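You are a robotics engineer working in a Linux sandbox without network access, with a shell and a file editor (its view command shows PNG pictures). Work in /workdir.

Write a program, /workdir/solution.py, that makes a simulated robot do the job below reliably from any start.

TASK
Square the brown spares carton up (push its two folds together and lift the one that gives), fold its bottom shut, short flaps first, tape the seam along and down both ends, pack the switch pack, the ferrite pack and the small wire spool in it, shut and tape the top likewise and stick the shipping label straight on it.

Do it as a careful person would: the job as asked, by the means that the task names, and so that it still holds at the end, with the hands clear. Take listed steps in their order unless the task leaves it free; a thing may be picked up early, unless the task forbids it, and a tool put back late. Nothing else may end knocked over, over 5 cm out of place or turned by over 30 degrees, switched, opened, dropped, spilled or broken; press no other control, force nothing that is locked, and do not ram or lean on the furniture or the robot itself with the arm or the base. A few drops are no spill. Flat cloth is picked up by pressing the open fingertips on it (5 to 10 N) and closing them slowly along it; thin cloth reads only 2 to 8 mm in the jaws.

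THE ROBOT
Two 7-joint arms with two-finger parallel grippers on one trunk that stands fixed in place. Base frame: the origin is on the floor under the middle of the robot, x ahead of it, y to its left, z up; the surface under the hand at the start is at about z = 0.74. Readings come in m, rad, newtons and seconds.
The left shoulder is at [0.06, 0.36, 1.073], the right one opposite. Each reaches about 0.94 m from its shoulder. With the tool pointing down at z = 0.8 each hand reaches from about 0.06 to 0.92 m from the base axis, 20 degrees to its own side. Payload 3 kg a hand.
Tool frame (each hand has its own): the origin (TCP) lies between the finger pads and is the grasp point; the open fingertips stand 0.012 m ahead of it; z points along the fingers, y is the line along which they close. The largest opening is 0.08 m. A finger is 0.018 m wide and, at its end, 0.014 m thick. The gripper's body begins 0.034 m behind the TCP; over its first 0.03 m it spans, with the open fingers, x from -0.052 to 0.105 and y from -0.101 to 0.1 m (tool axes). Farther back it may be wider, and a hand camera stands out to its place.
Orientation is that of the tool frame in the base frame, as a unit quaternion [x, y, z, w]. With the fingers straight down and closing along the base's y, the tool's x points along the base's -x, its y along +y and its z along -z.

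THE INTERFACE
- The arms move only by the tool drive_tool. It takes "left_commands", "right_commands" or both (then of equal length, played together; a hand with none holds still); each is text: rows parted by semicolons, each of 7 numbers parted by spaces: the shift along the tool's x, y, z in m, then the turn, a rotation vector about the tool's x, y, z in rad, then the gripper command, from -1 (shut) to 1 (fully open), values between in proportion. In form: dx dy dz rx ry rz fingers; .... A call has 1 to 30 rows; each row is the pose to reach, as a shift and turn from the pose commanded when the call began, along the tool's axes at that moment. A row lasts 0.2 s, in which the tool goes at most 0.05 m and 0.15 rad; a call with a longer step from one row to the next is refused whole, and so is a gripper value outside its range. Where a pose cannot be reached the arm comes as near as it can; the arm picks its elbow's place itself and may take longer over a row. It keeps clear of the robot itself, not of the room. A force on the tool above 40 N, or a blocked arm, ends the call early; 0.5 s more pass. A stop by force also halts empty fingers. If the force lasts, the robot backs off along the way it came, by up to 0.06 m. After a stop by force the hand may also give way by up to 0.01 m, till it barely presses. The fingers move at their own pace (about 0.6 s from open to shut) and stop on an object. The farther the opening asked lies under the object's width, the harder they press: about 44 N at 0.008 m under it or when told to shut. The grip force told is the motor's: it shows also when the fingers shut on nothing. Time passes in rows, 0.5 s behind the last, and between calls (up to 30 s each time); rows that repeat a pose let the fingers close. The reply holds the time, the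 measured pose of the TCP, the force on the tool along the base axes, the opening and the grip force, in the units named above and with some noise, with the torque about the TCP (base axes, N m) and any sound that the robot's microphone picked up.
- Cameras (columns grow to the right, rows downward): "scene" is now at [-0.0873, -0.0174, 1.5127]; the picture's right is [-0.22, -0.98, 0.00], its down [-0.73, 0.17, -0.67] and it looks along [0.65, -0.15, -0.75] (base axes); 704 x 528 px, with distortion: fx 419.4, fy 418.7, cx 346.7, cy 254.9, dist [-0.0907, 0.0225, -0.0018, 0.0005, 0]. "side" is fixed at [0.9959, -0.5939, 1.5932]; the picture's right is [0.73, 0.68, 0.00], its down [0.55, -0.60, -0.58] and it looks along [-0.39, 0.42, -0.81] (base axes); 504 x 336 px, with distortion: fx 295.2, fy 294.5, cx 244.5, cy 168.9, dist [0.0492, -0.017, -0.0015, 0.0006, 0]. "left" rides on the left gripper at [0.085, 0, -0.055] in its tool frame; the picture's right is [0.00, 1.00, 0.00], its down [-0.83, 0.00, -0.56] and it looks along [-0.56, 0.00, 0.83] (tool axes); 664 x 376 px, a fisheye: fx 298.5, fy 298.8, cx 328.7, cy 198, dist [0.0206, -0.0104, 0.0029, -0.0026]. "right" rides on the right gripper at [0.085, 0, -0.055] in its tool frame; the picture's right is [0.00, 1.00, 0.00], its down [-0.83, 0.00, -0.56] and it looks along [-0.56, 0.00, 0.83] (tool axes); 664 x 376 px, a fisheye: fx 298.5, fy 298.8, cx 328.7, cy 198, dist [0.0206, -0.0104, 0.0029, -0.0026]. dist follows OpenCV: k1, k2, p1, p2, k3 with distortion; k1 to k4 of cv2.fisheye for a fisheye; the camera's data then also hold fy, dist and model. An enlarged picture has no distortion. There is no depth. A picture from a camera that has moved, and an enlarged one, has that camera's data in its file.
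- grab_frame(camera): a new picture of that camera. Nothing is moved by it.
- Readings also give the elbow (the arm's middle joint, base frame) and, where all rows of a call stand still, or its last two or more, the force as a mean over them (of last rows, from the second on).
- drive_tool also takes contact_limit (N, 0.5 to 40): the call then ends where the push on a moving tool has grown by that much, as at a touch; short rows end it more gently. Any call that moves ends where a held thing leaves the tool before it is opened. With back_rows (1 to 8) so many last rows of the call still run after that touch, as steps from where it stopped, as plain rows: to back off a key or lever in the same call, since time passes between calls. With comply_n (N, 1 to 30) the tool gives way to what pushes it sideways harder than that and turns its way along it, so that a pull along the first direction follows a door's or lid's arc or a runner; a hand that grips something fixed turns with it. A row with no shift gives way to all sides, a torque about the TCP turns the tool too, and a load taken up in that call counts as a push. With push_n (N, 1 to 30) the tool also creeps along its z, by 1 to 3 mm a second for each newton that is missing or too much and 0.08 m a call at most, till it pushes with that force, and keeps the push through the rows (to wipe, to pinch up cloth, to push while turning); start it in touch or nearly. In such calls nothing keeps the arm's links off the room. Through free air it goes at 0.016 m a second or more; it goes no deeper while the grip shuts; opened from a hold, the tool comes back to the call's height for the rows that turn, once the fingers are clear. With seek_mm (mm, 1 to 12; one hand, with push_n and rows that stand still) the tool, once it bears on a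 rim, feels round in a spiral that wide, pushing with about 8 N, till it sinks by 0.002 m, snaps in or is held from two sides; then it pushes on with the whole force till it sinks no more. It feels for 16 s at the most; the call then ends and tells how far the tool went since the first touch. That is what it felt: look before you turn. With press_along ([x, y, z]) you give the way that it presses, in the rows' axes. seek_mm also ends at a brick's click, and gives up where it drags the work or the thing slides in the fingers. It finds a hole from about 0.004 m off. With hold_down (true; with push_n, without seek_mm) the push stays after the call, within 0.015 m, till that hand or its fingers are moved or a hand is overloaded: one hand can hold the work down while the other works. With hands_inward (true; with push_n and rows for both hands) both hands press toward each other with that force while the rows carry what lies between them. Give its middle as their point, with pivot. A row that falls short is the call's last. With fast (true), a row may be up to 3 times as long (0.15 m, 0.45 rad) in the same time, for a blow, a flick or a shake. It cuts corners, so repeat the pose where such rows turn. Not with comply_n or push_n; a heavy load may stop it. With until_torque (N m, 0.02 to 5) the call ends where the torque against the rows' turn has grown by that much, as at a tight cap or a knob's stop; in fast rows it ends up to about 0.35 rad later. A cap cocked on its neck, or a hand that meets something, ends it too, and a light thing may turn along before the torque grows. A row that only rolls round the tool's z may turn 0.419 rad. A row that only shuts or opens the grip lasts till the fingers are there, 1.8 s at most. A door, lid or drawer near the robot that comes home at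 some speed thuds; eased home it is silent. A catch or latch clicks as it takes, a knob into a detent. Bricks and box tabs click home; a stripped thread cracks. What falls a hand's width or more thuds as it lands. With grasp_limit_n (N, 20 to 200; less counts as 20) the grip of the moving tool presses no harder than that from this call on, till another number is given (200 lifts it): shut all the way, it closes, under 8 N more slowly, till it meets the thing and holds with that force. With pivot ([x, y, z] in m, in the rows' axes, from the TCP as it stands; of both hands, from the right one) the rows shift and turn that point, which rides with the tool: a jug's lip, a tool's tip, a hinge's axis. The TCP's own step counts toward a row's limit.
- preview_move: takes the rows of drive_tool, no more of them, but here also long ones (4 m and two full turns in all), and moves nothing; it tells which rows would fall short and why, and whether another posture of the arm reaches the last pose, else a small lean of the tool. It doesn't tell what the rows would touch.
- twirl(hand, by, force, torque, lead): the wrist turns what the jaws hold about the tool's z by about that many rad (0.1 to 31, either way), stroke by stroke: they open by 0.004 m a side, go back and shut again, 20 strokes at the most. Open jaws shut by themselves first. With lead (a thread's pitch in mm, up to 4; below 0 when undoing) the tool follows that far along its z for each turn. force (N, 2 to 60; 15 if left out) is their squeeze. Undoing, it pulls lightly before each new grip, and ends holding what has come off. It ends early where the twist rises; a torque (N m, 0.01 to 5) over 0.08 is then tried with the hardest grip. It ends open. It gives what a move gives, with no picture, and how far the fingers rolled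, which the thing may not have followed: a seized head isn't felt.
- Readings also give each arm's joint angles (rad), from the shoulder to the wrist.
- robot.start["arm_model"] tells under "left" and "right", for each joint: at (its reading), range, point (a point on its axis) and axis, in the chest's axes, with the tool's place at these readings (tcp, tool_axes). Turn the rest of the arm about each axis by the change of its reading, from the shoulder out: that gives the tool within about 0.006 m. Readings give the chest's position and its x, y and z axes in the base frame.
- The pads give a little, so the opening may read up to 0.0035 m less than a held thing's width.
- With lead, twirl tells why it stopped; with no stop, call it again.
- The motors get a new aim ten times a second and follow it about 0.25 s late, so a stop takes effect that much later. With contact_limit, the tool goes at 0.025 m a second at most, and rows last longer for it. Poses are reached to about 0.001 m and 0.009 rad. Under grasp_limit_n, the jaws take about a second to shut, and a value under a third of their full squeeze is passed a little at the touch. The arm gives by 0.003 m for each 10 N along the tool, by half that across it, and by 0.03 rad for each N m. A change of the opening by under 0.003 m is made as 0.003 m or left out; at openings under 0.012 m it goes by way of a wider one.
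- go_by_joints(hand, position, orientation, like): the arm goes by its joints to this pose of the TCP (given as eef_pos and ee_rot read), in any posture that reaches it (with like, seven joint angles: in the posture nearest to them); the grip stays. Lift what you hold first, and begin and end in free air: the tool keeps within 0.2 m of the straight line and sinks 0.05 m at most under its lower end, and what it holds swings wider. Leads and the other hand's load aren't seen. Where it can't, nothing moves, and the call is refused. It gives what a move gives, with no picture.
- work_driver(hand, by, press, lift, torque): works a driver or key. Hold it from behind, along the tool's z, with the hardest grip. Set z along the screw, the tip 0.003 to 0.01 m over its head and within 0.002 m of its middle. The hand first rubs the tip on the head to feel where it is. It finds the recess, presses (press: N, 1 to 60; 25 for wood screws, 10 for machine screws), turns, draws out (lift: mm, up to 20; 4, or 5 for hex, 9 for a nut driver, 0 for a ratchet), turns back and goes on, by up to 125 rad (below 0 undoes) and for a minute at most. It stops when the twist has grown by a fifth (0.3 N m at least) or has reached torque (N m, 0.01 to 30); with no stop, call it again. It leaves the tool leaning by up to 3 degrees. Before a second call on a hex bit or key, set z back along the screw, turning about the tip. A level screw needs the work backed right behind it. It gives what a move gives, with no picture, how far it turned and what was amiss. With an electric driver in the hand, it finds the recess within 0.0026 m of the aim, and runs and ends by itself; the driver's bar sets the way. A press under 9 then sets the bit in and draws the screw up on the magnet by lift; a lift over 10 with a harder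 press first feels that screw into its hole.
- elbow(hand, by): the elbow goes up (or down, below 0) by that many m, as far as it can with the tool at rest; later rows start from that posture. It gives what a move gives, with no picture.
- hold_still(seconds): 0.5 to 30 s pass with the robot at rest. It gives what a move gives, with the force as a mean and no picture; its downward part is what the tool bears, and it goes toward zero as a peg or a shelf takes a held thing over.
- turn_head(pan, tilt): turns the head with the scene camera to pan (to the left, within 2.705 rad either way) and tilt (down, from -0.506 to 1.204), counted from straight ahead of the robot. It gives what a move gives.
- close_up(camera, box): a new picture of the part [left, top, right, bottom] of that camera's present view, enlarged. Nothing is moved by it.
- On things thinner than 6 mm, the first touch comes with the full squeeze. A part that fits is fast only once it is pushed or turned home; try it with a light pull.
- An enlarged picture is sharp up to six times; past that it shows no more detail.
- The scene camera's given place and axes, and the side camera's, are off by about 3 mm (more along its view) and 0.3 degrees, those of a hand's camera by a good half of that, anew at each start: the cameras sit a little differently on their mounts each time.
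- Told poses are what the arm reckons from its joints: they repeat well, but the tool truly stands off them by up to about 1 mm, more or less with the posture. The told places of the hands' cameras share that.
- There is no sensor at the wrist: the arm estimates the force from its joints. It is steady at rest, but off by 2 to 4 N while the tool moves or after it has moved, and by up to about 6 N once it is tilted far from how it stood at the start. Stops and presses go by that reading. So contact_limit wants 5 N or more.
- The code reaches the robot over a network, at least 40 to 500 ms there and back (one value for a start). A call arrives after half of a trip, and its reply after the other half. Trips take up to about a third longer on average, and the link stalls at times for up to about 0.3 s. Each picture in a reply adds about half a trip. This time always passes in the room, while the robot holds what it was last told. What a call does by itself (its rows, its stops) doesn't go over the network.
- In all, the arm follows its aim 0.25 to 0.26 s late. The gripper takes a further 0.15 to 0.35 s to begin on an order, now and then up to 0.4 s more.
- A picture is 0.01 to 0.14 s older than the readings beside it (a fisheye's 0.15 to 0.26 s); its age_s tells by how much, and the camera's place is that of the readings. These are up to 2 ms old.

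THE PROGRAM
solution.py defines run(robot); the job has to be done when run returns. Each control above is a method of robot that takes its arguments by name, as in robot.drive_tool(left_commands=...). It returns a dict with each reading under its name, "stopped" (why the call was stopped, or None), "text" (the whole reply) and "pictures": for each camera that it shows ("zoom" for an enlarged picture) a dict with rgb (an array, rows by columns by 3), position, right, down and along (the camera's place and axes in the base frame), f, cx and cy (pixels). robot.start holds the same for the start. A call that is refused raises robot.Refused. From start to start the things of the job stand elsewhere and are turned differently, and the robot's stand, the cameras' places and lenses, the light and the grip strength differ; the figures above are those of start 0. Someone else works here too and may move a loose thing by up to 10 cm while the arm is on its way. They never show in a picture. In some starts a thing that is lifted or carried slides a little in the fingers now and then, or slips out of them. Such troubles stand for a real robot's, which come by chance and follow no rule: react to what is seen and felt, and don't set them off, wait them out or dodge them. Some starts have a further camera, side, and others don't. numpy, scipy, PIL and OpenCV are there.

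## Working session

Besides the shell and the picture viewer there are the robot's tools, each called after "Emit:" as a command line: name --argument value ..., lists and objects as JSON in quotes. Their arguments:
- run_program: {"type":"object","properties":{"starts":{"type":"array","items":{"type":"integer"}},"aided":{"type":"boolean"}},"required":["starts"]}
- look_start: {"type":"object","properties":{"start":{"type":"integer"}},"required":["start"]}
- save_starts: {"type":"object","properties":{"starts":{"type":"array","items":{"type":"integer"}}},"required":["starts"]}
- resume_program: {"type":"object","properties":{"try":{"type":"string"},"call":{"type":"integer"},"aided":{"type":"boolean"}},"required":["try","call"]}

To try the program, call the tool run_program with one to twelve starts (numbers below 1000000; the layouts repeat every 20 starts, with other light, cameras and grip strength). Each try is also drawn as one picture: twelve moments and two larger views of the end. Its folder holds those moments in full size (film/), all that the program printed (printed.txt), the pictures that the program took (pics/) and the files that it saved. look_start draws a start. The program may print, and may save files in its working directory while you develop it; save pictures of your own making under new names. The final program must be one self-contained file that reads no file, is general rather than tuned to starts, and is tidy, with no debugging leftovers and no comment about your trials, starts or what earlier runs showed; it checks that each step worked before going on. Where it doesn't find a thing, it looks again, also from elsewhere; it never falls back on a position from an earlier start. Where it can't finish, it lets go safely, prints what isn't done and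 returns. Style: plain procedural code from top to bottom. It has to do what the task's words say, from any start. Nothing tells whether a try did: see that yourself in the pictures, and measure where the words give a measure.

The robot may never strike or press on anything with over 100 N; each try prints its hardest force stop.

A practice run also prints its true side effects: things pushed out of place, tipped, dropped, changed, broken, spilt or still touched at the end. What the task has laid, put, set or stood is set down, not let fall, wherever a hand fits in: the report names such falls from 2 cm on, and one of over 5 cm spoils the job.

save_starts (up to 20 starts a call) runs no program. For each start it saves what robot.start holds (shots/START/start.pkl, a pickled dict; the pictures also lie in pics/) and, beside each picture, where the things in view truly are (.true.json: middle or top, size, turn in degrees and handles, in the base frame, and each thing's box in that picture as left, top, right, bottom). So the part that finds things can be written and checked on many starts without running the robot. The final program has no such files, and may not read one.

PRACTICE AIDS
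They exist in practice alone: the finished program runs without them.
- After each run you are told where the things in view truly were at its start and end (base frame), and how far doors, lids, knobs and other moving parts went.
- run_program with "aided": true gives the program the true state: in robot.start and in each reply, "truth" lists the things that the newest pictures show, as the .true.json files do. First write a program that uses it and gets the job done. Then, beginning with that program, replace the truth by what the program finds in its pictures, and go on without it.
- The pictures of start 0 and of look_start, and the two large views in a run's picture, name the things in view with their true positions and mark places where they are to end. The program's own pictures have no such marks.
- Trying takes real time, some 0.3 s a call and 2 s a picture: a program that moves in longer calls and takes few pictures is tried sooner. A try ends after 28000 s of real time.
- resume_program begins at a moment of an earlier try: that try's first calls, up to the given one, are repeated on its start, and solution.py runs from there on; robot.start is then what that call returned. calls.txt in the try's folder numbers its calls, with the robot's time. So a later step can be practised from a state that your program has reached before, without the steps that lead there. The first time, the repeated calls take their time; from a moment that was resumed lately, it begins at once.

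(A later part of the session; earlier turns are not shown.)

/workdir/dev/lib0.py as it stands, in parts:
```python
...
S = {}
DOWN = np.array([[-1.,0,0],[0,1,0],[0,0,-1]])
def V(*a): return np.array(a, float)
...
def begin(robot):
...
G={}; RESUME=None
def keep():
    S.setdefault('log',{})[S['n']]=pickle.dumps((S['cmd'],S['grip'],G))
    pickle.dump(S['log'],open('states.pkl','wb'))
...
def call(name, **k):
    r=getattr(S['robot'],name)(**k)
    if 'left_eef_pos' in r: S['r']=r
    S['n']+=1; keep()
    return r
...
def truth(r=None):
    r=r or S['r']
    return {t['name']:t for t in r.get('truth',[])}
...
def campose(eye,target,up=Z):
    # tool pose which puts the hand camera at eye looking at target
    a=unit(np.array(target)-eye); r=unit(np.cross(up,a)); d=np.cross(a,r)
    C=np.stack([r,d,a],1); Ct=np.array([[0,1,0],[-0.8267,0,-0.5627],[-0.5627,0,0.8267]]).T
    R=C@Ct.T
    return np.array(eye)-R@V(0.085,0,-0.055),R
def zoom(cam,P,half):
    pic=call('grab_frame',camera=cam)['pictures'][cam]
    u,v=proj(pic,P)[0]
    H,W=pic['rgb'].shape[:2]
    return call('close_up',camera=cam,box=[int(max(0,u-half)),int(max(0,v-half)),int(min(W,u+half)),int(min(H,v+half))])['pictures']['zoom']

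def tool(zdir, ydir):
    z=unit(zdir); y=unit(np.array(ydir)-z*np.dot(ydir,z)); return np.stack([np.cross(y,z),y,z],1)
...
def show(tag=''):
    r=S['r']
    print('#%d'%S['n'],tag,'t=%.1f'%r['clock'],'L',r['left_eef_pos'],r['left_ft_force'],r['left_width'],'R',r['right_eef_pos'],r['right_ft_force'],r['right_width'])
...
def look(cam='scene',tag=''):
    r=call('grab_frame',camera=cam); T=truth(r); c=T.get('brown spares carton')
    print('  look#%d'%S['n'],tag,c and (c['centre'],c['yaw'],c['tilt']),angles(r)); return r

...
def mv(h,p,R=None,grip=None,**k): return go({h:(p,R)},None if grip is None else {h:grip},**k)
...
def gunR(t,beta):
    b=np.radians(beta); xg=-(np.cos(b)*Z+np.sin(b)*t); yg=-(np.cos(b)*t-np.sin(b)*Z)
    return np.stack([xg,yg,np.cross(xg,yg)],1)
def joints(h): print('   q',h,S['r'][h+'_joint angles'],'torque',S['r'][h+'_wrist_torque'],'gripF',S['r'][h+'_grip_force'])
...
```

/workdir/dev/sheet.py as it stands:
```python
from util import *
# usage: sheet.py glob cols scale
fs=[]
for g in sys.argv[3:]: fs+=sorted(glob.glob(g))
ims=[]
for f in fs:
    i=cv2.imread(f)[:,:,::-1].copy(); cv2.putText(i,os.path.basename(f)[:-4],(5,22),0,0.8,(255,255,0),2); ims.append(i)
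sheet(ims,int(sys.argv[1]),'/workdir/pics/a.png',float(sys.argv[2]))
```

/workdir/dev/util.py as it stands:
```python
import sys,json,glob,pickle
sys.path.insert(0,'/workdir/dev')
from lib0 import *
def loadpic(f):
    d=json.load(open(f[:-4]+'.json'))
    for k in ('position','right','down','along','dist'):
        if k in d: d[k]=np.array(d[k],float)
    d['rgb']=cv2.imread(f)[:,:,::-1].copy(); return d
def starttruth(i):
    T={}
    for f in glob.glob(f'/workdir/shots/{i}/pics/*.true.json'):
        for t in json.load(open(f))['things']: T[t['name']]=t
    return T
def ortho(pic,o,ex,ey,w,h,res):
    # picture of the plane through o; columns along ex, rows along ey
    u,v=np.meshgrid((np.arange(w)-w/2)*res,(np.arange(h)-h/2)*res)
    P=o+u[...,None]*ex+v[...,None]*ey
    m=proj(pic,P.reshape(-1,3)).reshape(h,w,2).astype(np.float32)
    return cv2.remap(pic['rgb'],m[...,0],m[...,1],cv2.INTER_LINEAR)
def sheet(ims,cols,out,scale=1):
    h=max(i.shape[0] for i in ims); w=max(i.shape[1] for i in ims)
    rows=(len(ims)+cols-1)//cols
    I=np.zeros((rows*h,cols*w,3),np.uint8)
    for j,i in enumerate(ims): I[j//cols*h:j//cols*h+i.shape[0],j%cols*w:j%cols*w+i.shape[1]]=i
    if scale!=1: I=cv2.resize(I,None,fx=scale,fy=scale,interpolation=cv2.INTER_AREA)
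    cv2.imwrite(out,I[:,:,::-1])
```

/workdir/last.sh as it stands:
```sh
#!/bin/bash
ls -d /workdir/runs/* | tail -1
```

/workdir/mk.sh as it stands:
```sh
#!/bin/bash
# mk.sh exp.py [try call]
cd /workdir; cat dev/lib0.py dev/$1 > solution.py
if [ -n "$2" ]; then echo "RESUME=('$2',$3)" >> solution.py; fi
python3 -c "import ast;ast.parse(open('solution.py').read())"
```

View /workdir/pics/a.png

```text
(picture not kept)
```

```bash
cd /workdir
cat > dev/e4.py <<'EOF'
def run(robot):
    begin(robot)
    B,o,Rt,pt=G['B'],G['o'],G['Rt'],G['pt']
    W=lambda *p:o+B@V(*p)
    roller=V(0.1425,-0.051,-0.001)
    def gp(P,t,beta):
        R=gunR(t,beta); return P+R@(pt-roller),R@Rt
    t=-B@X
    mv('left',W(0,0.0,0.10),B@tool([0,-0.5,-0.86],[-1,0,0]),-1)
    mv('left',W(0,0.0,0.04),step=0.02); mv('left',W(0,0.0,0.0),contact_limit=8); show(); joints('left')
    mv('left',S['cmd']['left'][0]-0.003*Z); show()
    mv('right',*gp(W(0.08,-0.17,0.04),t,30),step=0.02); show()
    zoom('scene',W(0.03,-0.17,0.03),60)
    mv('right',*gp(W(0.08,-0.17,0.0),t,30),contact_limit=6); show()
    p,R=S['cmd']['right']; P=p-gunR(t,30)@(pt-roller); print(B.T@(P-o))
    P=P-0.002*Z
    mv('right',*gp(P,t,30)); show(); joints('right')
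    zoom('scene',W(0.03,-0.17,0.03),60)
    for k in range(1,4):
        mv('right',*gp(P+t*0.04*k,t,30),step=0.01); show(); joints('right')
        print(S['r']['text'][-200:] if k==1 else '')
        zoom('scene',W(0.03,-0.17,0.03),60)
    zoom('left',W(0.03,-0.17,0.03),100)
    G['P']=P+t*0.12; keep()
    print([n for n in truth()])
EOF
./mk.sh e4.py 008_start11 13
```

```text
(no output)
```

Emit:
resume_program --try "008_start11" --call 13 --aided true

```text
start 11: the program crashed; ended at 57 s after 22 calls; force stops 0; side effects: spares carton left is still touched; spares gun is still touched; picture: runs/009_start11/film.png
truly, at the start (base frame, m): brown spares carton middle [0.528, -0.166, 0.742], turned -94.0 degrees; switch pack middle [0.397, 0.037, 0.757], turned 50.0 degrees; brown spares carton inside top [0.489, -0.164, 0.818], turned -94.0 degrees; ferrite pack middle [0.52, 0.053, 0.756], turned 156.0 degrees; small wire spool middle [0.491, 0.179, 0.756], turned 55.0 degrees; shipping label middle [0.639, 0.168, 0.815], turned -82.0 degrees; label feeder middle [0.671, 0.173, 0.777], turned -82.0 degrees; brown spares carton back bottom flap middle [0.434, -0.31, 0.751], turned to 0.0 degrees (shut 90.0, open 0.0); brown spares carton front bottom flap middle [0.445, -0.16, 0.742], turned to 0.0 degrees (shut 90.0, open 0.0); brown spares carton left bottom flap middle [0.451, -0.126, 0.748], turned to 0.0 degrees (shut 90.0, open 0.0); brown spares carton back wall middle [0.517, -0.316, 0.751], turned to 178.0 degrees (shut 90.0, open 0.0); brown spares carton left wall middle [0.531, -0.131, 0.748], turned to 2.0 degrees (shut 90.0, open 0.0); brown spares carton right bottom flap middle [0.435, -0.345, 0.744], turned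 to -0.0 degrees (shut 90.0, open 0.0); brown spares carton right wall middle [0.515, -0.351, 0.744], turned to 2.0 degrees (shut 90.0, open 0.0); brown spares carton back top flap middle [0.601, -0.322, 0.751], turned to 0.0 degrees (shut 90.0, open 0.0); brown spares carton left top flap middle [0.611, -0.137, 0.748], turned to 0.0 degrees (shut 90.0, open 0.0)
truly, at the end (base frame, m): brown spares carton middle [0.528, -0.167, 0.742], turned -94.0 degrees; switch pack middle [0.397, 0.037, 0.757], turned 50.0 degrees; brown spares carton inside top [0.489, -0.164, 0.819], turned -94.0 degrees; ferrite pack middle [0.52, 0.053, 0.756], turned 156.0 degrees; small wire spool middle [0.491, 0.179, 0.756], turned 55.0 degrees; shipping label middle [0.639, 0.168, 0.815], turned -82.0 degrees; brown spares carton left wall middle [0.531, -0.132, 0.749], turned to 2.0 degrees (shut 90.0, open 0.0); red tape gun middle [0.45, -0.332, 0.912], turned -4.0 degrees; brown spares carton front top flap middle [0.612, -0.173, 0.742], turned to 0.0 degrees (shut 90.0, open 0.0); brown spares carton front bottom flap middle [0.445, -0.16, 0.742], turned to 0.0 degrees (shut 90.0, open 0.0); brown spares carton left top flap middle [0.611, -0.138, 0.749], turned to 0.0 degrees (shut 90.0, open 0.0); brown spares carton left bottom flap middle [0.451, -0.126, 0.749], turned to 0.0 degrees (shut 90.0, open 0.0); brown spares carton back wall middle [0.517, -0.316, 0.751], turned to 178.0 degrees (shut 90.0, open 0.0); brown spares carton back top flap middle [0.601, -0.322, 0.75], turned to 0.4 degrees (shut 90.0, open 0.0); brown spares carton back bottom flap middle [0.434, -0.31, 0.751], turned to 0.0 degrees (shut 90.0, open 0.0); brown spares carton right wall middle [0.515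, -0.351, 0.744], turned to 2.0 degrees (shut 90.0, open 0.0)
truly, parts that move: brown spares carton back bottom flap turns from 90 (shut) to 0 (open) degrees: 0 at the start, 0 to 0 on the way, 0 at the end; brown spares carton front bottom flap turns from 90 (shut) to 0 (open) degrees: 0 at the start, 0 to 0 on the way, 0 at the end; brown spares carton left bottom flap turns from 90 (shut) to 0 (open) degrees: 0 at the start, 0 to 0 on the way, 0 at the end; brown spares carton back wall turns from 90 (shut) to 0 (open) degrees: 178 at the start, 178 to 178 on the way, 178 at the end; brown spares carton left wall turns from 90 (shut) to 0 (open) degrees: 2 at the start, 2 to 2 on the way, 2 at the end; brown spares carton right bottom flap turns from 90 (shut) to 0 (open) degrees: -0 at the start, -0 to -0 on the way, -0 at the end; brown spares carton right wall turns from 90 (shut) to 0 (open) degrees: 2 at the start, 2 to 2 on the way, 2 at the end; brown spares carton back top flap turns from 90 (shut) to 0 (open) degrees: 0 at the start, 0 to 0.5 on the way, 0.4 at the end
 torque [-0.12, -0.03, 0.01] gripF 21.1
#17  t=36.6 L [0.5285, -0.1662, 0.7657] [0.6, 2.2, 7.5] 0.0 R [0.566, -0.3208, 1.0253] [-0.5, 1.6, -2.9] 0.0218
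#18  t=38.8 L [0.5285, -0.1662, 0.7657] [0.7, 2.1, 7.4] 0.0 R [0.5331, -0.3381, 0.9573] [0.1, 1.1, -1.7] 0.0218
   >> ['stopped in row 2 (right hand): the force on the to']
#21  t=42.2 L [0.5284, -0.1662, 0.766] [1.5, 1.1, 2.7] 0.0 R [0.5331, -0.3383, 0.9399] [-0.9, 0.4, 0.4] 0.0218
[ 0.08   -0.17    0.0229]
#22  t=43.8 L [0.5285, -0.1662, 0.7664] [1.7, 0.7, 3.3] 0.0 R [0.5329, -0.3386, 0.9394] [-0.1, -0.2, 4.0] 0.0218
   q right [-0.223, 0.454, -0.194, 2.222, 1.314, 1.794, -0.098] torque [-0.47, -0.2, 0.05] gripF 27.2
#25  t=47.1 L [0.5286, -0.1665, 0.7666] [2.0, 0.8, 3.9] 0.0 R [0.4933, -0.3358, 0.939] [1.7, 1.3, 3.4] 0.0218
   q right [-0.232, 0.386, -0.209, 2.34, 1.274, 1.785, -0.159] torque [-0.33, -0.4, 0.0] gripF 27.5
 joints allow a turn about the tool's z of: [2.094, -3.491]
chest position: [-0.0001, 0.0, 1.0731]
chest axes: [[1.0, 0.0, 0.0001], [0.0, 1.0, 0.0], [-0.0001, 0.0, 1.0]]
head pan, tilt: [0.017, 0.887]
#28  t=50.6 L [0.5286, -0.1665, 0.7663] [2.5, 1.1, 3.4] 0.0 R [0.4528, -0.333, 0.9395] [0.3, 2.2, 3.8] 0.0218
   q right [-0.243, 0.316, -0.23, 2.457, 1.229, 1.775, -0.204] torque [-0.35, -0.25, -0.01] gripF 26.8

#31  t=54.0 L [0.5286, -0.1665, 0.7665] [2.5, 1.0, 3.1] 0.0 R [0.4132, -0.3305, 0.9391] [-0.3, 2.5, 2.5] 0.0218
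   q right [-0.257, 0.253, -0.251, 2.566, 1.18, 1.763, -0.253] torque [-0.46, -0.26, -0.22] gripF 26.9

Traceback (most recent call last):
  File "solution.py", line 165, in run
    zoom('left',W(0.03,-0.17,0.03),100)
    ~~~~^^^^^^^^^^^^^^^^^^^^^^^^^^^^^^^
  File "solution.py", line 95, in zoom
    return call('close_up',camera=cam,box=[int(max(0,u-half)),int(max(0,v-half)),int(min(W,u+half)),int(min(H,v+half))])['pictures']['zoom']
           ~~~~^^^^^^^^^^^^^^^^^^^^^^^^^^^^^^^^^^^^^^^^^^^^^^^^^^^^^^^^^^^^^^^^^^^^^^^^^^^^^^^^^^^^^^^^^^^^^^^^^^^^^^^^^
  File "solution.py", line 29, in call
    r=getattr(S['robot'],name)(**k)
Refused: -8 is not a number from 0 to 376
```

```bash
cd /workdir; L=$(./last.sh); echo $L; cat $L/calls.txt | tail -25 | tr '\n' ';'; cd dev; python3 sheet.py 3 0.75 "$L/pics/*zoom.png"
```

```text
/workdir/runs/009_start11
10 20.8 s drive_tool;11 21.3 s grab_frame;12 25.4 s drive_tool;13 27.4 s hold_still;14 31.2 s drive_tool;15 33.1 s drive_tool;16 35.1 s drive_tool;17 36.6 s drive_tool;18 38.8 s drive_tool;19 39.3 s grab_frame;20 39.9 s close_up;21 42.2 s drive_tool;22 43.8 s drive_tool;23 44.2 s grab_frame;24 44.8 s close_up;25 47.1 s drive_tool;26 47.6 s grab_frame;27 48.2 s close_up;28 50.6 s drive_tool;29 51.0 s grab_frame;30 51.7 s close_up;31 54.0 s drive_tool;32 54.4 s grab_frame;33 55.1 s close_up;34 55.8 s grab_frame;
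```

View /workdir/pics/a.png

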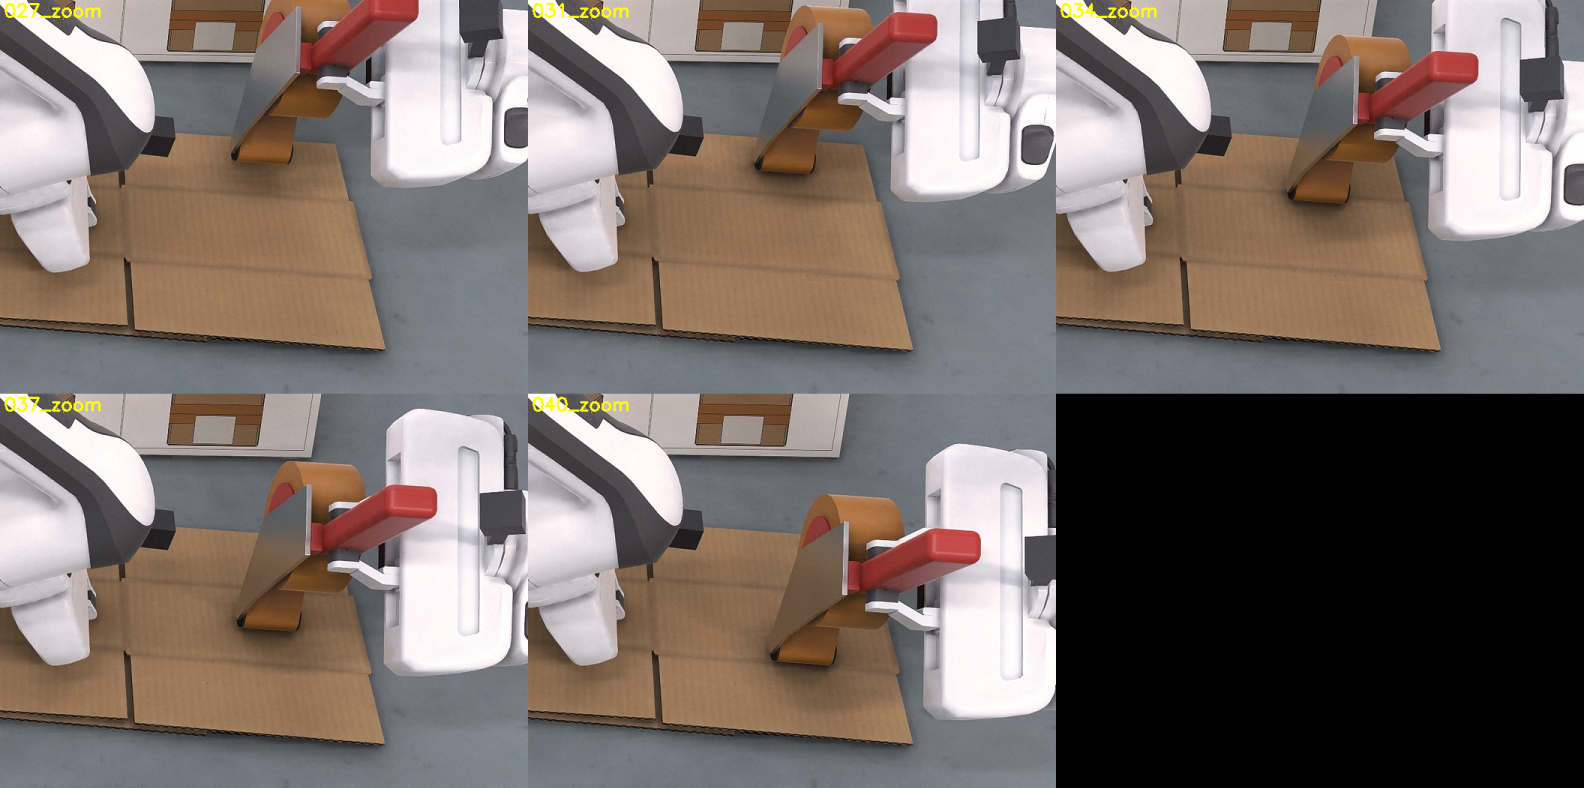

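```bash
cd /workdir; cat > dev/e4.py <<'EOF'
def run(robot):
    begin(robot)
    B,o,Rt,pt=G['B'],G['o'],G['Rt'],G['pt']
    W=lambda *p:o+B@V(*p)
    roller=V(0.1425,-0.051,-0.001)
    def gp(P,t,beta):
        R=gunR(t,beta); return P+R@(pt-roller),R@Rt
    t=-B@X
    p,R=campose(W(0.06,0.02,0.14),W(0.0,-0.17,0.02))
    mv('left',p+0.1*Z,R,-1); mv('left',p,R); show()
    for beta in (30,60,0,-30):
        mv('right',*gp(W(0.04,-0.17,0.04),t,beta),step=0.03)
        mv('right',*gp(W(0.04,-0.17,0.0),t,beta),contact_limit=7); show(beta)
        p,R=S['cmd']['right']; P=p-gunR(t,beta)@(pt-roller); print(B.T@(P-o))
        P=P-0.006*Z
        mv('right',*gp(P,t,beta),step=0.004); show(); joints('right')
        mv('right',*gp(P+t*0.06,t,beta),step=0.01); show(); joints('right')
        zoom('left',P+t*0.03,70)
        look()
        mv('right',*gp(P+t*0.06+0.025*Z,t,beta),step=0.01); show()
        zoom('left',P+t*0.03,70)
EOF
./mk.sh e4.py 008_start11 13
```

```text
(no output)
```

Emit:
resume_program --try "008_start11" --call 13 --aided true

```text
start 11: the program ran to its end; ended at 91 s after 42 calls; force stops 0; side effects: spares gun is still touched; picture: runs/010_start11/film.png
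truly, at the start (base frame, m): brown spares carton middle [0.528, -0.166, 0.742], turned -94.0 degrees; switch pack middle [0.397, 0.037, 0.757], turned 50.0 degrees; brown spares carton inside top [0.489, -0.164, 0.818], turned -94.0 degrees; ferrite pack middle [0.52, 0.053, 0.756], turned 156.0 degrees; small wire spool middle [0.491, 0.179, 0.756], turned 55.0 degrees; shipping label middle [0.639, 0.168, 0.815], turned -82.0 degrees; label feeder middle [0.671, 0.173, 0.777], turned -82.0 degrees; brown spares carton back bottom flap middle [0.434, -0.31, 0.751], turned to 0.0 degrees (shut 90.0, open 0.0); brown spares carton front bottom flap middle [0.445, -0.16, 0.742], turned to 0.0 degrees (shut 90.0, open 0.0); brown spares carton left bottom flap middle [0.451, -0.126, 0.748], turned to 0.0 degrees (shut 90.0, open 0.0); brown spares carton back wall middle [0.517, -0.316, 0.751], turned to 178.0 degrees (shut 90.0, open 0.0); brown spares carton left wall middle [0.531, -0.131, 0.748], turned to 2.0 degrees (shut 90.0, open 0.0); brown spares carton right bottom flap middle [0.435, -0.345, 0.744], turned to -0.0 degrees (shut 90.0, open 0.0); brown spares carton right wall middle [0.515, -0.351, 0.744], turned to 2.0 degrees (shut 90.0, open 0.0); brown spares carton back top flap middle [0.601, -0.322, 0.751], turned to 0.0 degrees (shut 90.0, open 0.0); brown spares carton left top flap middle [0.611, -0.137, 0.748], turned to 0.0 degrees (shut 90.0, open 0.0)
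truly, at the end (base frame, m): brown spares carton middle [0.473, -0.156, 0.742], turned -95.0 degrees; switch pack middle [0.397, 0.037, 0.757], turned 50.0 degrees; brown spares carton inside top [0.433, -0.153, 0.818], turned -95.0 degrees; ferrite pack middle [0.52, 0.053, 0.756], turned 156.0 degrees; small wire spool middle [0.491, 0.179, 0.756], turned 55.0 degrees; shipping label middle [0.639, 0.168, 0.815], turned -82.0 degrees; red tape gun middle [0.612, -0.342, 0.881], turned 172.0 degrees; brown spares carton back top flap middle [0.544, -0.312, 0.751], turned to 0.3 degrees (shut 90.0, open 0.0); brown spares carton front top flap middle [0.556, -0.163, 0.742], turned to 0.0 degrees (shut 90.0, open 0.0); brown spares carton back wall middle [0.461, -0.306, 0.751], turned to 178.0 degrees (shut 90.0, open 0.0); brown spares carton right top flap middle [0.538, -0.347, 0.744], turned to 0.1 degrees (shut 90.0, open 0.0); brown spares carton left top flap middle [0.555, -0.128, 0.748], turned to 0.0 degrees (shut 90.0, open 0.0); brown spares carton right wall middle [0.458, -0.341, 0.744], turned to 2.0 degrees (shut 90.0, open 0.0); brown spares carton left wall middle [0.476, -0.121, 0.748], turned to 2.0 degrees (shut 90.0, open 0.0); brown spares carton back bottom flap middle [0.377, -0.299, 0.751], turned to 0.0 degrees (shut 90.0, open 0.0); brown spares carton front bottom flap middle [0.389, -0.15, 0.742], turned to -0.0 degrees (shut 90.0, open 0.0)
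truly, parts that move: brown spares carton back bottom flap turns from 90 (shut) to 0 (open) degrees: 0 at the start, 0 to 0 on the way, 0 at the end; brown spares carton front bottom flap turns from 90 (shut) to 0 (open) degrees: 0 at the start, 0 to 0 on the way, -0 at the end; brown spares carton left bottom flap turns from 90 (shut) to 0 (open) degrees: 0 at the start, 0 to 0 on the way, 0 at the end; brown spares carton back wall turns from 90 (shut) to 0 (open) degrees: 178 at the start, 178 to 178 on the way, 178 at the end; brown spares carton left wall turns from 90 (shut) to 0 (open) degrees: 2 at the start, 2 to 2 on the way, 2 at the end; brown spares carton right bottom flap turns from 90 (shut) to 0 (open) degrees: -0 at the start, -0 to -0 on the way, 0 at the end; brown spares carton right wall turns from 90 (shut) to 0 (open) degrees: 2 at the start, 2 to 2 on the way, 2 at the end; brown spares carton back top flap turns from 90 (shut) to 0 (open) degrees: 0 at the start, 0 to 0.3 on the way, 0.3 at the end
[0.4329, -0.3312, 0.9566] [-2.1, 0.8, -2.8] 0.0218
   >> ['stopped in row 3 (right hand): the force on the to']
#27 60 t=52.1 L [0.5524, -0.2435, 0.8657] [1.7, 0.8, 0.5] 0.0 R [0.4139, -0.3301, 0.8777] [1.0, 1.2, -1.1] 0.0218
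[ 0.04   -0.17    0.0158]
#28  t=53.8 L [0.5524, -0.2435, 0.8657] [1.8, 0.9, 0.4] 0.0 R [0.4144, -0.3304, 0.8729] [-0.9, 1.6, 4.9] 0.0218
   q right [-0.253, 0.476, -0.234, 2.48, 1.204, 1.747, -0.97] torque [-0.39, -0.91, -0.05] gripF 27.5
#29  t=56.4 L [0.5525, -0.2435, 0.8656] [1.8, 0.9, 0.4] 0.0 R [0.3547, -0.3261, 0.8707] [2.4, -0.4, 5.3] 0.0222
   q right [-0.276, 0.424, -0.269, 2.623, 1.133, 1.719, -1.065] torque [-0.35, -1.01, 0.16] gripF 27.0
  look#32  None bb=0 bt=0 bw=178 fb=-0 ft=0 lt=0 lw=2 rb=0 rt=0 rw=2
#33  t=60.2 L [0.5525, -0.2436, 0.8656] [1.7, 1.3, 0.3] 0.0 R [0.3533, -0.3259, 0.8943] [-0.5, 1.9, -3.2] 0.0218
   >> ['stopped in row 2 (right hand): the force on the to']
#37 0 t=67.0 L [0.5526, -0.2435, 0.8657] [1.0, 1.6, 0.4] 0.0 R [0.5881, -0.3422, 0.9484] [-0.9, 0.9, -0.1] 0.0218
[ 0.04   -0.17    0.0237]
#38  t=68.8 L [0.5523, -0.2435, 0.8658] [1.0, 1.4, 0.2] 0.0 R [0.589, -0.3428, 0.9482] [-0.7, 0.5, 13.8] 0.0218
   q right [-0.197, 0.539, -0.197, 2.047, 1.37, 1.813, 0.494] torque [-0.3, 0.4, -0.27] gripF 26.7
#39  t=71.5 L [0.5523, -0.2434, 0.8658] [0.9, 1.4, 0.2] 0.0 R [0.5301, -0.3385, 0.9482] [1.8, 1.6, 20.8] 0.0218
   q right [-0.206, 0.433, -0.216, 2.236, 1.316, 1.808, 0.4] torque [0.02, -0.01, -0.06] gripF 27.3
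  look#42  None bb=0 bt=0 bw=178 fb=-0 ft=0 lb=0 lt=0 lw=2 rt=0 rw=2
#43  t=75.4 L [0.5525, -0.2436, 0.8655] [0.9, 1.4, 0.0] 0.0 R [0.5272, -0.3384, 0.9655] [-1.7, 0.9, -3.5] 0.0218
   >> ['stopped in row 2 (right hand): the force on the to']
#47 -30 t=81.0 L [0.5526, -0.2436, 0.8656] [1.8, 1.2, 0.2] 0.0 R [0.6767, -0.3489, 0.9106] [-0.4, 2.4, -2.3] 0.0218
[ 0.04   -0.17    0.0279]
#48  t=82.8 L [0.5525, -0.2435, 0.8657] [1.8, 1.2, 0.2] 0.0 R [0.6782, -0.3492, 0.9083] [1.0, 0.9, 8.1] 0.0218
   q right [-0.22, 0.812, -0.143, 1.681, 1.438, 1.805, 1.133] torque [-0.38, 0.61, -0.23] gripF 26.9
#49  t=85.4 L [0.5525, -0.2435, 0.8656] [2.1, 1.3, 0.1] 0.0 R [0.619, -0.3446, 0.906] [4.6, 2.7, 8.6] 0.0222
   q right [-0.222, 0.691, -0.157, 1.911, 1.396, 1.798, 1.014] torque [-0.1, 0.76, -0.11] gripF 27.5
  look#52  ([0.474, -0.156, 0.746], -95.0, 2) bb=0 bt=0 bw=178 fb=-0 ft=0 lt=0 lw=2 rt=0 rw=2
#53  t=89.2 L [0.5526, -0.2436, 0.8655] [1.9, 1.2, 0.0] 0.0 R [0.6161, -0.3444, 0.927] [-1.3, 2.9, -2.3] 0.0218
```

```bash
cd /workdir; L=$(./last.sh); echo $L; head -16 $L/printed.txt | sed 's/L \[.*R \[/R [/'; cd dev; python3 sheet.py 4 0.65 "$L/pics/*zoom.png"
```

```text
/workdir/runs/010_start11
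#15  t=33.6 R [0.5663, -0.3209, 1.0252] [-0.4, 2.3, -2.1] 0.0218
   >> ['stopped in row 2 (right hand): the force on the to']
#17 30 t=37.9 R [0.4935, -0.3352, 0.9382] [-0.3, 2.2, -1.8] 0.0218
[ 0.04   -0.17    0.0212]
#18  t=39.7 R [0.4934, -0.3352, 0.9368] [-2.3, 0.7, 14.2] 0.0218
   q right [-0.188, 0.398, -0.253, 2.335, 1.283, 1.801, -0.18] torque [-0.43, -0.52, 0.02] gripF 26.9
#19  t=42.2 R [0.4347, -0.3315, 0.9348] [0.8, 0.7, 8.9] 0.0222
   q right [-0.206, 0.305, -0.281, 2.501, 1.215, 1.782, -0.265] torque [-0.27, -0.86, -0.04] gripF 27.2
  look#22  None bb=0 bt=0 bw=178 fb=0 ft=0 lb=0 lt=0 lw=2 rt=0 rw=2
#23  t=46.2 R [0.4329, -0.3312, 0.9566] [-2.1, 0.8, -2.8] 0.0218
   >> ['stopped in row 3 (right hand): the force on the to']
#27 60 t=52.1 R [0.4139, -0.3301, 0.8777] [1.0, 1.2, -1.1] 0.0218
[ 0.04   -0.17    0.0158]
#28  t=53.8 R [0.4144, -0.3304, 0.8729] [-0.9, 1.6, 4.9] 0.0218
   q right [-0.253, 0.476, -0.234, 2.48, 1.204, 1.747, -0.97] torque [-0.39, -0.91, -0.05] gripF 27.5
#29  t=56.4 R [0.3547, -0.3261, 0.8707] [2.4, -0.4, 5.3] 0.0222
```

View /workdir/pics/a.png

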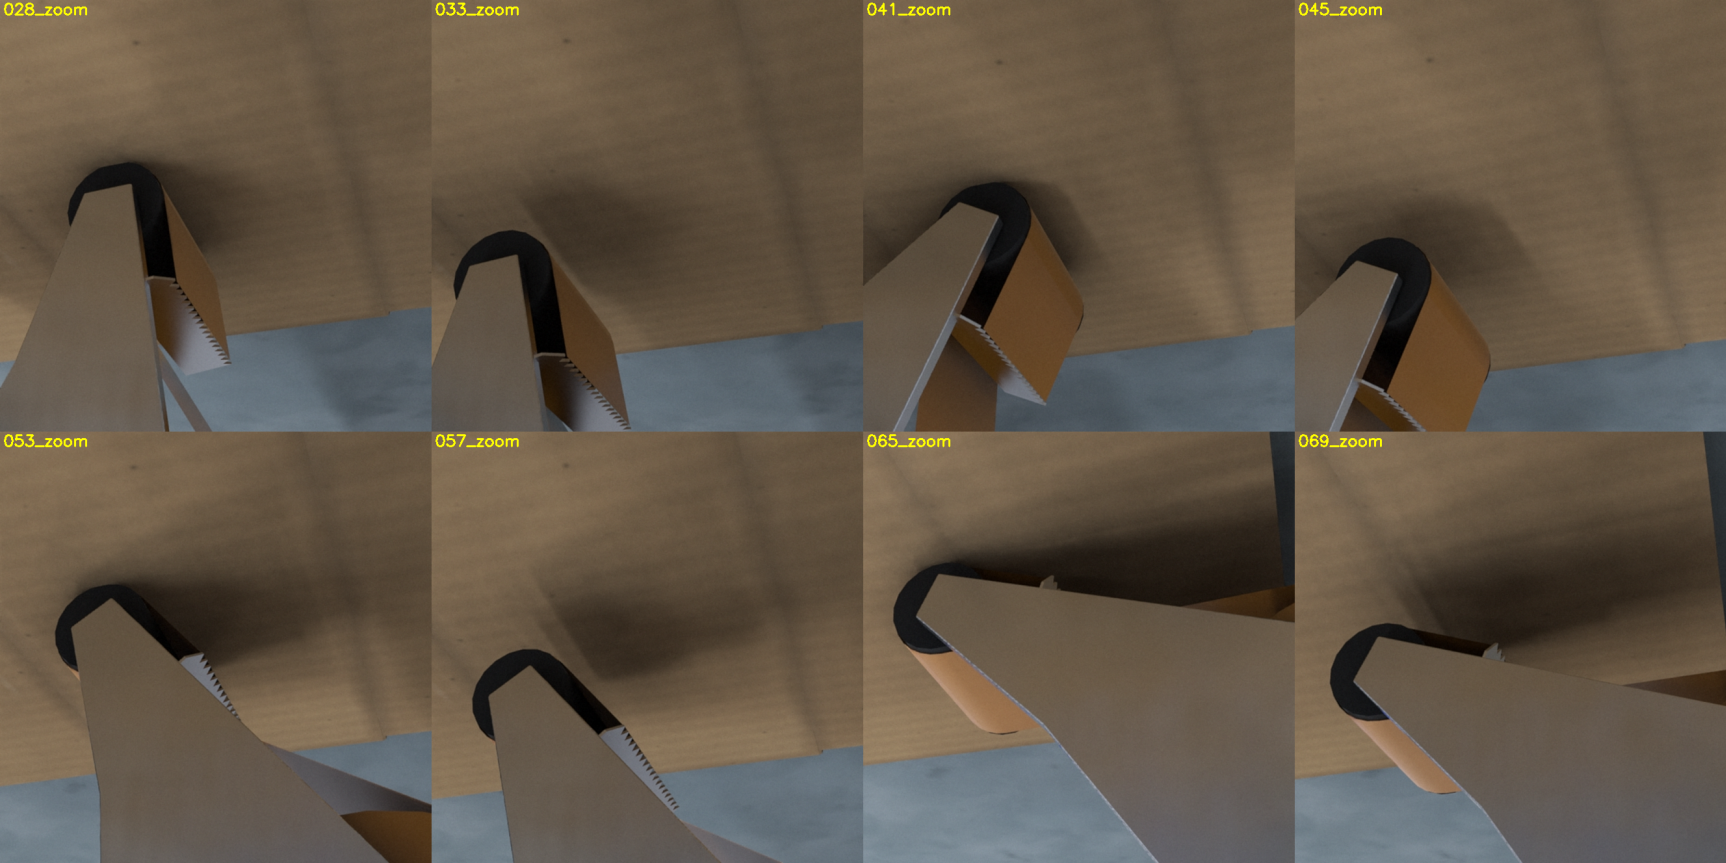

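```bash
cd /workdir; cat > dev/e4.py <<'EOF'
def run(robot):
    begin(robot)
    B,o,Rt,pt=G['B'],G['o'],G['Rt'],G['pt']
    W=lambda *p:o+B@V(*p)
    roller=V(0.1425,-0.051,-0.001)
    def gp(P,t,beta):
        R=gunR(t,beta); return P+R@(pt-roller),R@Rt
    mv('left',V(0.45,0.3,1.05),DOWN,-1)
    for P0,t,beta,ln in [(W(0.01,0.035,0),-B@X,20,0.07),(W(-0.03,0.035,0),-B@X,-20,0.05),(W(0.03,0.035,0),-B@X,45,0.07)]:
        mv('right',*gp(P0+0.06*Z,t,beta),step=0.04)
        mv('right',*gp(P0+0.03*Z,t,beta),step=0.03)
        mv('right',*gp(P0,t,beta),contact_limit=7); show(beta)
        p,R=S['cmd']['right']; P=p-gunR(t,beta)@(pt-roller); print(B.T@(P-o))
        P=P-0.005*Z
        mv('right',*gp(P,t,beta),step=0.004); show()
        call('hold_still',seconds=2)
        mv('right',*gp(P+t*ln,t,beta),step=0.005); show(); joints('right')
        zoom('scene',P+t*0.03,50)
        mv('right',*gp(P+t*ln+0.035*Z,t,beta),step=0.01); show()
        zoom('scene',P+t*0.03,50); look()
EOF
./mk.sh e4.py 008_start11 13
```

```text
(no output)
```

Emit:
resume_program --try "008_start11" --call 13 --aided true

```text
start 11: the program ran to its end; ended at 89 s after 37 calls; force stops 0; side effects: spares gun is still touched; picture: runs/011_start11/film.png
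truly, at the start (base frame, m): brown spares carton middle [0.528, -0.166, 0.742], turned -94.0 degrees; switch pack middle [0.397, 0.037, 0.757], turned 50.0 degrees; brown spares carton inside top [0.489, -0.164, 0.818], turned -94.0 degrees; ferrite pack middle [0.52, 0.053, 0.756], turned 156.0 degrees; small wire spool middle [0.491, 0.179, 0.756], turned 55.0 degrees; shipping label middle [0.639, 0.168, 0.815], turned -82.0 degrees; label feeder middle [0.671, 0.173, 0.777], turned -82.0 degrees; brown spares carton back bottom flap middle [0.434, -0.31, 0.751], turned to 0.0 degrees (shut 90.0, open 0.0); brown spares carton front bottom flap middle [0.445, -0.16, 0.742], turned to 0.0 degrees (shut 90.0, open 0.0); brown spares carton left bottom flap middle [0.451, -0.126, 0.748], turned to 0.0 degrees (shut 90.0, open 0.0); brown spares carton back wall middle [0.517, -0.316, 0.751], turned to 178.0 degrees (shut 90.0, open 0.0); brown spares carton left wall middle [0.531, -0.131, 0.748], turned to 2.0 degrees (shut 90.0, open 0.0); brown spares carton right bottom flap middle [0.435, -0.345, 0.744], turned to -0.0 degrees (shut 90.0, open 0.0); brown spares carton right wall middle [0.515, -0.351, 0.744], turned to 2.0 degrees (shut 90.0, open 0.0); brown spares carton back top flap middle [0.601, -0.322, 0.751], turned to 0.0 degrees (shut 90.0, open 0.0); brown spares carton left top flap middle [0.611, -0.137, 0.748], turned to 0.0 degrees (shut 90.0, open 0.0)
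truly, at the end (base frame, m): brown spares carton middle [0.5, -0.158, 0.742], turned -83.0 degrees; switch pack middle [0.397, 0.037, 0.757], turned 50.0 degrees; brown spares carton inside top [0.461, -0.163, 0.818], turned -83.0 degrees; ferrite pack middle [0.52, 0.053, 0.756], turned 156.0 degrees; small wire spool middle [0.491, 0.179, 0.756], turned 55.0 degrees; shipping label middle [0.639, 0.168, 0.815], turned -82.0 degrees; red tape gun middle [0.426, -0.125, 0.926], turned -5.0 degrees; brown spares carton left bottom flap middle [0.417, -0.133, 0.748], turned to 0.3 degrees (shut 90.0, open 0.0); brown spares carton front bottom flap middle [0.417, -0.168, 0.742], turned to 0.0 degrees (shut 90.0, open 0.0); brown spares carton left wall middle [0.496, -0.123, 0.748], turned to 2.0 degrees (shut 90.0, open 0.0); brown spares carton left top flap middle [0.575, -0.114, 0.748], turned to 0.3 degrees (shut 90.0, open 0.0); brown spares carton back bottom flap middle [0.434, -0.317, 0.751], turned to 0.0 degrees (shut 90.0, open 0.0); brown spares carton front top flap middle [0.583, -0.149, 0.742], turned to 0.0 degrees (shut 90.0, open 0.0); brown spares carton back wall middle [0.517, -0.307, 0.751], turned to 178.0 degrees (shut 90.0, open 0.0); brown spares carton right bottom flap middle [0.442, -0.351, 0.744], turned to -0.0 degrees (shut 90.0, open 0.0); brown spares carton right wall middle [0.521, -0.342, 0.744], turned to 2.0 degrees (shut 90.0, open 0.0)
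truly, parts that move: brown spares carton back bottom flap turns from 90 (shut) to 0 (open) degrees: 0 at the start, 0 to 0 on the way, 0 at the end; brown spares carton front bottom flap turns from 90 (shut) to 0 (open) degrees: 0 at the start, 0 to 0 on the way, 0 at the end; brown spares carton left bottom flap turns from 90 (shut) to 0 (open) degrees: 0 at the start, 0 to 0.4 on the way, 0.3 at the end; brown spares carton back wall turns from 90 (shut) to 0 (open) degrees: 178 at the start, 178 to 178 on the way, 178 at the end; brown spares carton left wall turns from 90 (shut) to 0 (open) degrees: 2 at the start, 2 to 2 on the way, 2 at the end; brown spares carton right bottom flap turns from 90 (shut) to 0 (open) degrees: -0 at the start, -0 to -0 on the way, -0 at the end; brown spares carton right wall turns from 90 (shut) to 0 (open) degrees: 2 at the start, 2 to 2 on the way, 2 at the end; brown spares carton back top flap turns from 90 (shut) to 0 (open) degrees: 0 at the start, 0 to 0 on the way, 0 at the end
   >> ['stopped in row 2 (right hand): the force on the to']
#17 20 t=35.2 L [0.4499, 0.3001, 1.05] [1.4, 0.0, 0.4] 0.0 R [0.5094, -0.1313, 0.9467] [-1.0, 1.2, -1.4] 0.0218
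[0.01   0.035  0.0216]
#18  t=36.9 L [0.4496, 0.3002, 1.0501] [1.5, 0.0, 0.3] 0.0 R [0.5097, -0.13, 0.9462] [-3.5, 0.8, 12.5] 0.0218
#20  t=44.1 L [0.4497, 0.3001, 1.0501] [0.8, 0.5, 0.4] 0.0 R [0.4399, -0.1254, 0.9457] [0.1, 2.9, 9.9] 0.0218
   q right [0.094, 0.19, -0.007, 2.63, 1.719, 1.524, -0.052] torque [-0.4, -0.23, 0.06] gripF 27.2
#23  t=47.5 L [0.45, 0.3001, 1.05] [0.9, -0.2, 0.3] 0.0 R [0.439, -0.1263, 0.977] [0.2, 1.7, -3.3] 0.0218
  look#26  ([0.528, -0.166, 0.742], -94.0, 0) bb=0 bw=178 fb=-0 ft=0 lb=0 lt=0 lw=2 rb=-0 rw=2
   >> ['stopped in row 2 (right hand): the force on the to']
#29 -20 t=55.2 L [0.4499, 0.3001, 1.05] [1.2, -0.4, 0.9] 0.0 R [0.5953, -0.1375, 0.9241] [-0.2, 2.4, -2.0] 0.0218
[-0.03    0.035   0.0225]
#30  t=56.9 L [0.4498, 0.3002, 1.05] [1.3, -0.4, 0.8] 0.0 R [0.5967, -0.1368, 0.9232] [4.0, 2.2, 9.1] 0.0218
#32  t=63.2 L [0.4498, 0.3002, 1.05] [1.3, -0.4, 0.9] 0.0 R [0.5473, -0.1336, 0.9229] [4.0, -0.1, 10.4] 0.0218
   q right [0.047, 0.44, 0.003, 2.29, 1.679, 1.517, 0.763] torque [-0.75, 0.19, -0.1] gripF 27.0
#35  t=66.6 L [0.45, 0.3001, 1.05] [1.3, -0.3, 0.9] 0.0 R [0.5451, -0.1334, 0.9541] [-0.4, 1.5, -1.9] 0.0218
  look#38  ([0.5, -0.158, 0.742], -83.0, 0) bb=0 bt=0 bw=178 fb=0 ft=0 lb=0 lt=0 lw=2 rt=-0
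   >> ['stopped in row 2 (right hand): the force on the to']
#41 45 t=74.8 L [0.4498, 0.3001, 1.05] [1.0, 0.0, 0.8] 0.0 R [0.4542, -0.1267, 0.9143] [-0.7, 2.4, -0.3] 0.0218
[0.03   0.035  0.0197]
#42  t=76.5 L [0.4497, 0.3002, 1.0501] [1.1, 0.1, 0.8] 0.0 R [0.4545, -0.1265, 0.9121] [-1.0, 3.8, 7.4] 0.0218
#44  t=83.6 L [0.4498, 0.3001, 1.0501] [1.0, 0.4, 0.5] 0.0 R [0.3848, -0.1221, 0.911] [-0.3, 3.7, 5.4] 0.0222
   q right [0.063, 0.227, 0.044, 2.744, 1.742, 1.531, -0.651] torque [-0.63, -0.65, -0.28] gripF 27.0
#47  t=87.1 L [0.45, 0.3001, 1.05] [1.2, 0.4, -0.1] 0.0 R [0.3842, -0.1225, 0.9442] [0.0, 1.5, -3.1] 0.0218
  look#50  ([0.5, -0.158, 0.742], -83.0, 0) bb=0 bw=178 fb=0 ft=0 lb=0 lt=0 lw=2 rb=-0 rw=2
```

```bash
cd /workdir; L=$(./last.sh); cd dev; python3 sheet.py 3 0.65 "$L/pics/*zoom.png"
```

```text
(no output)
```

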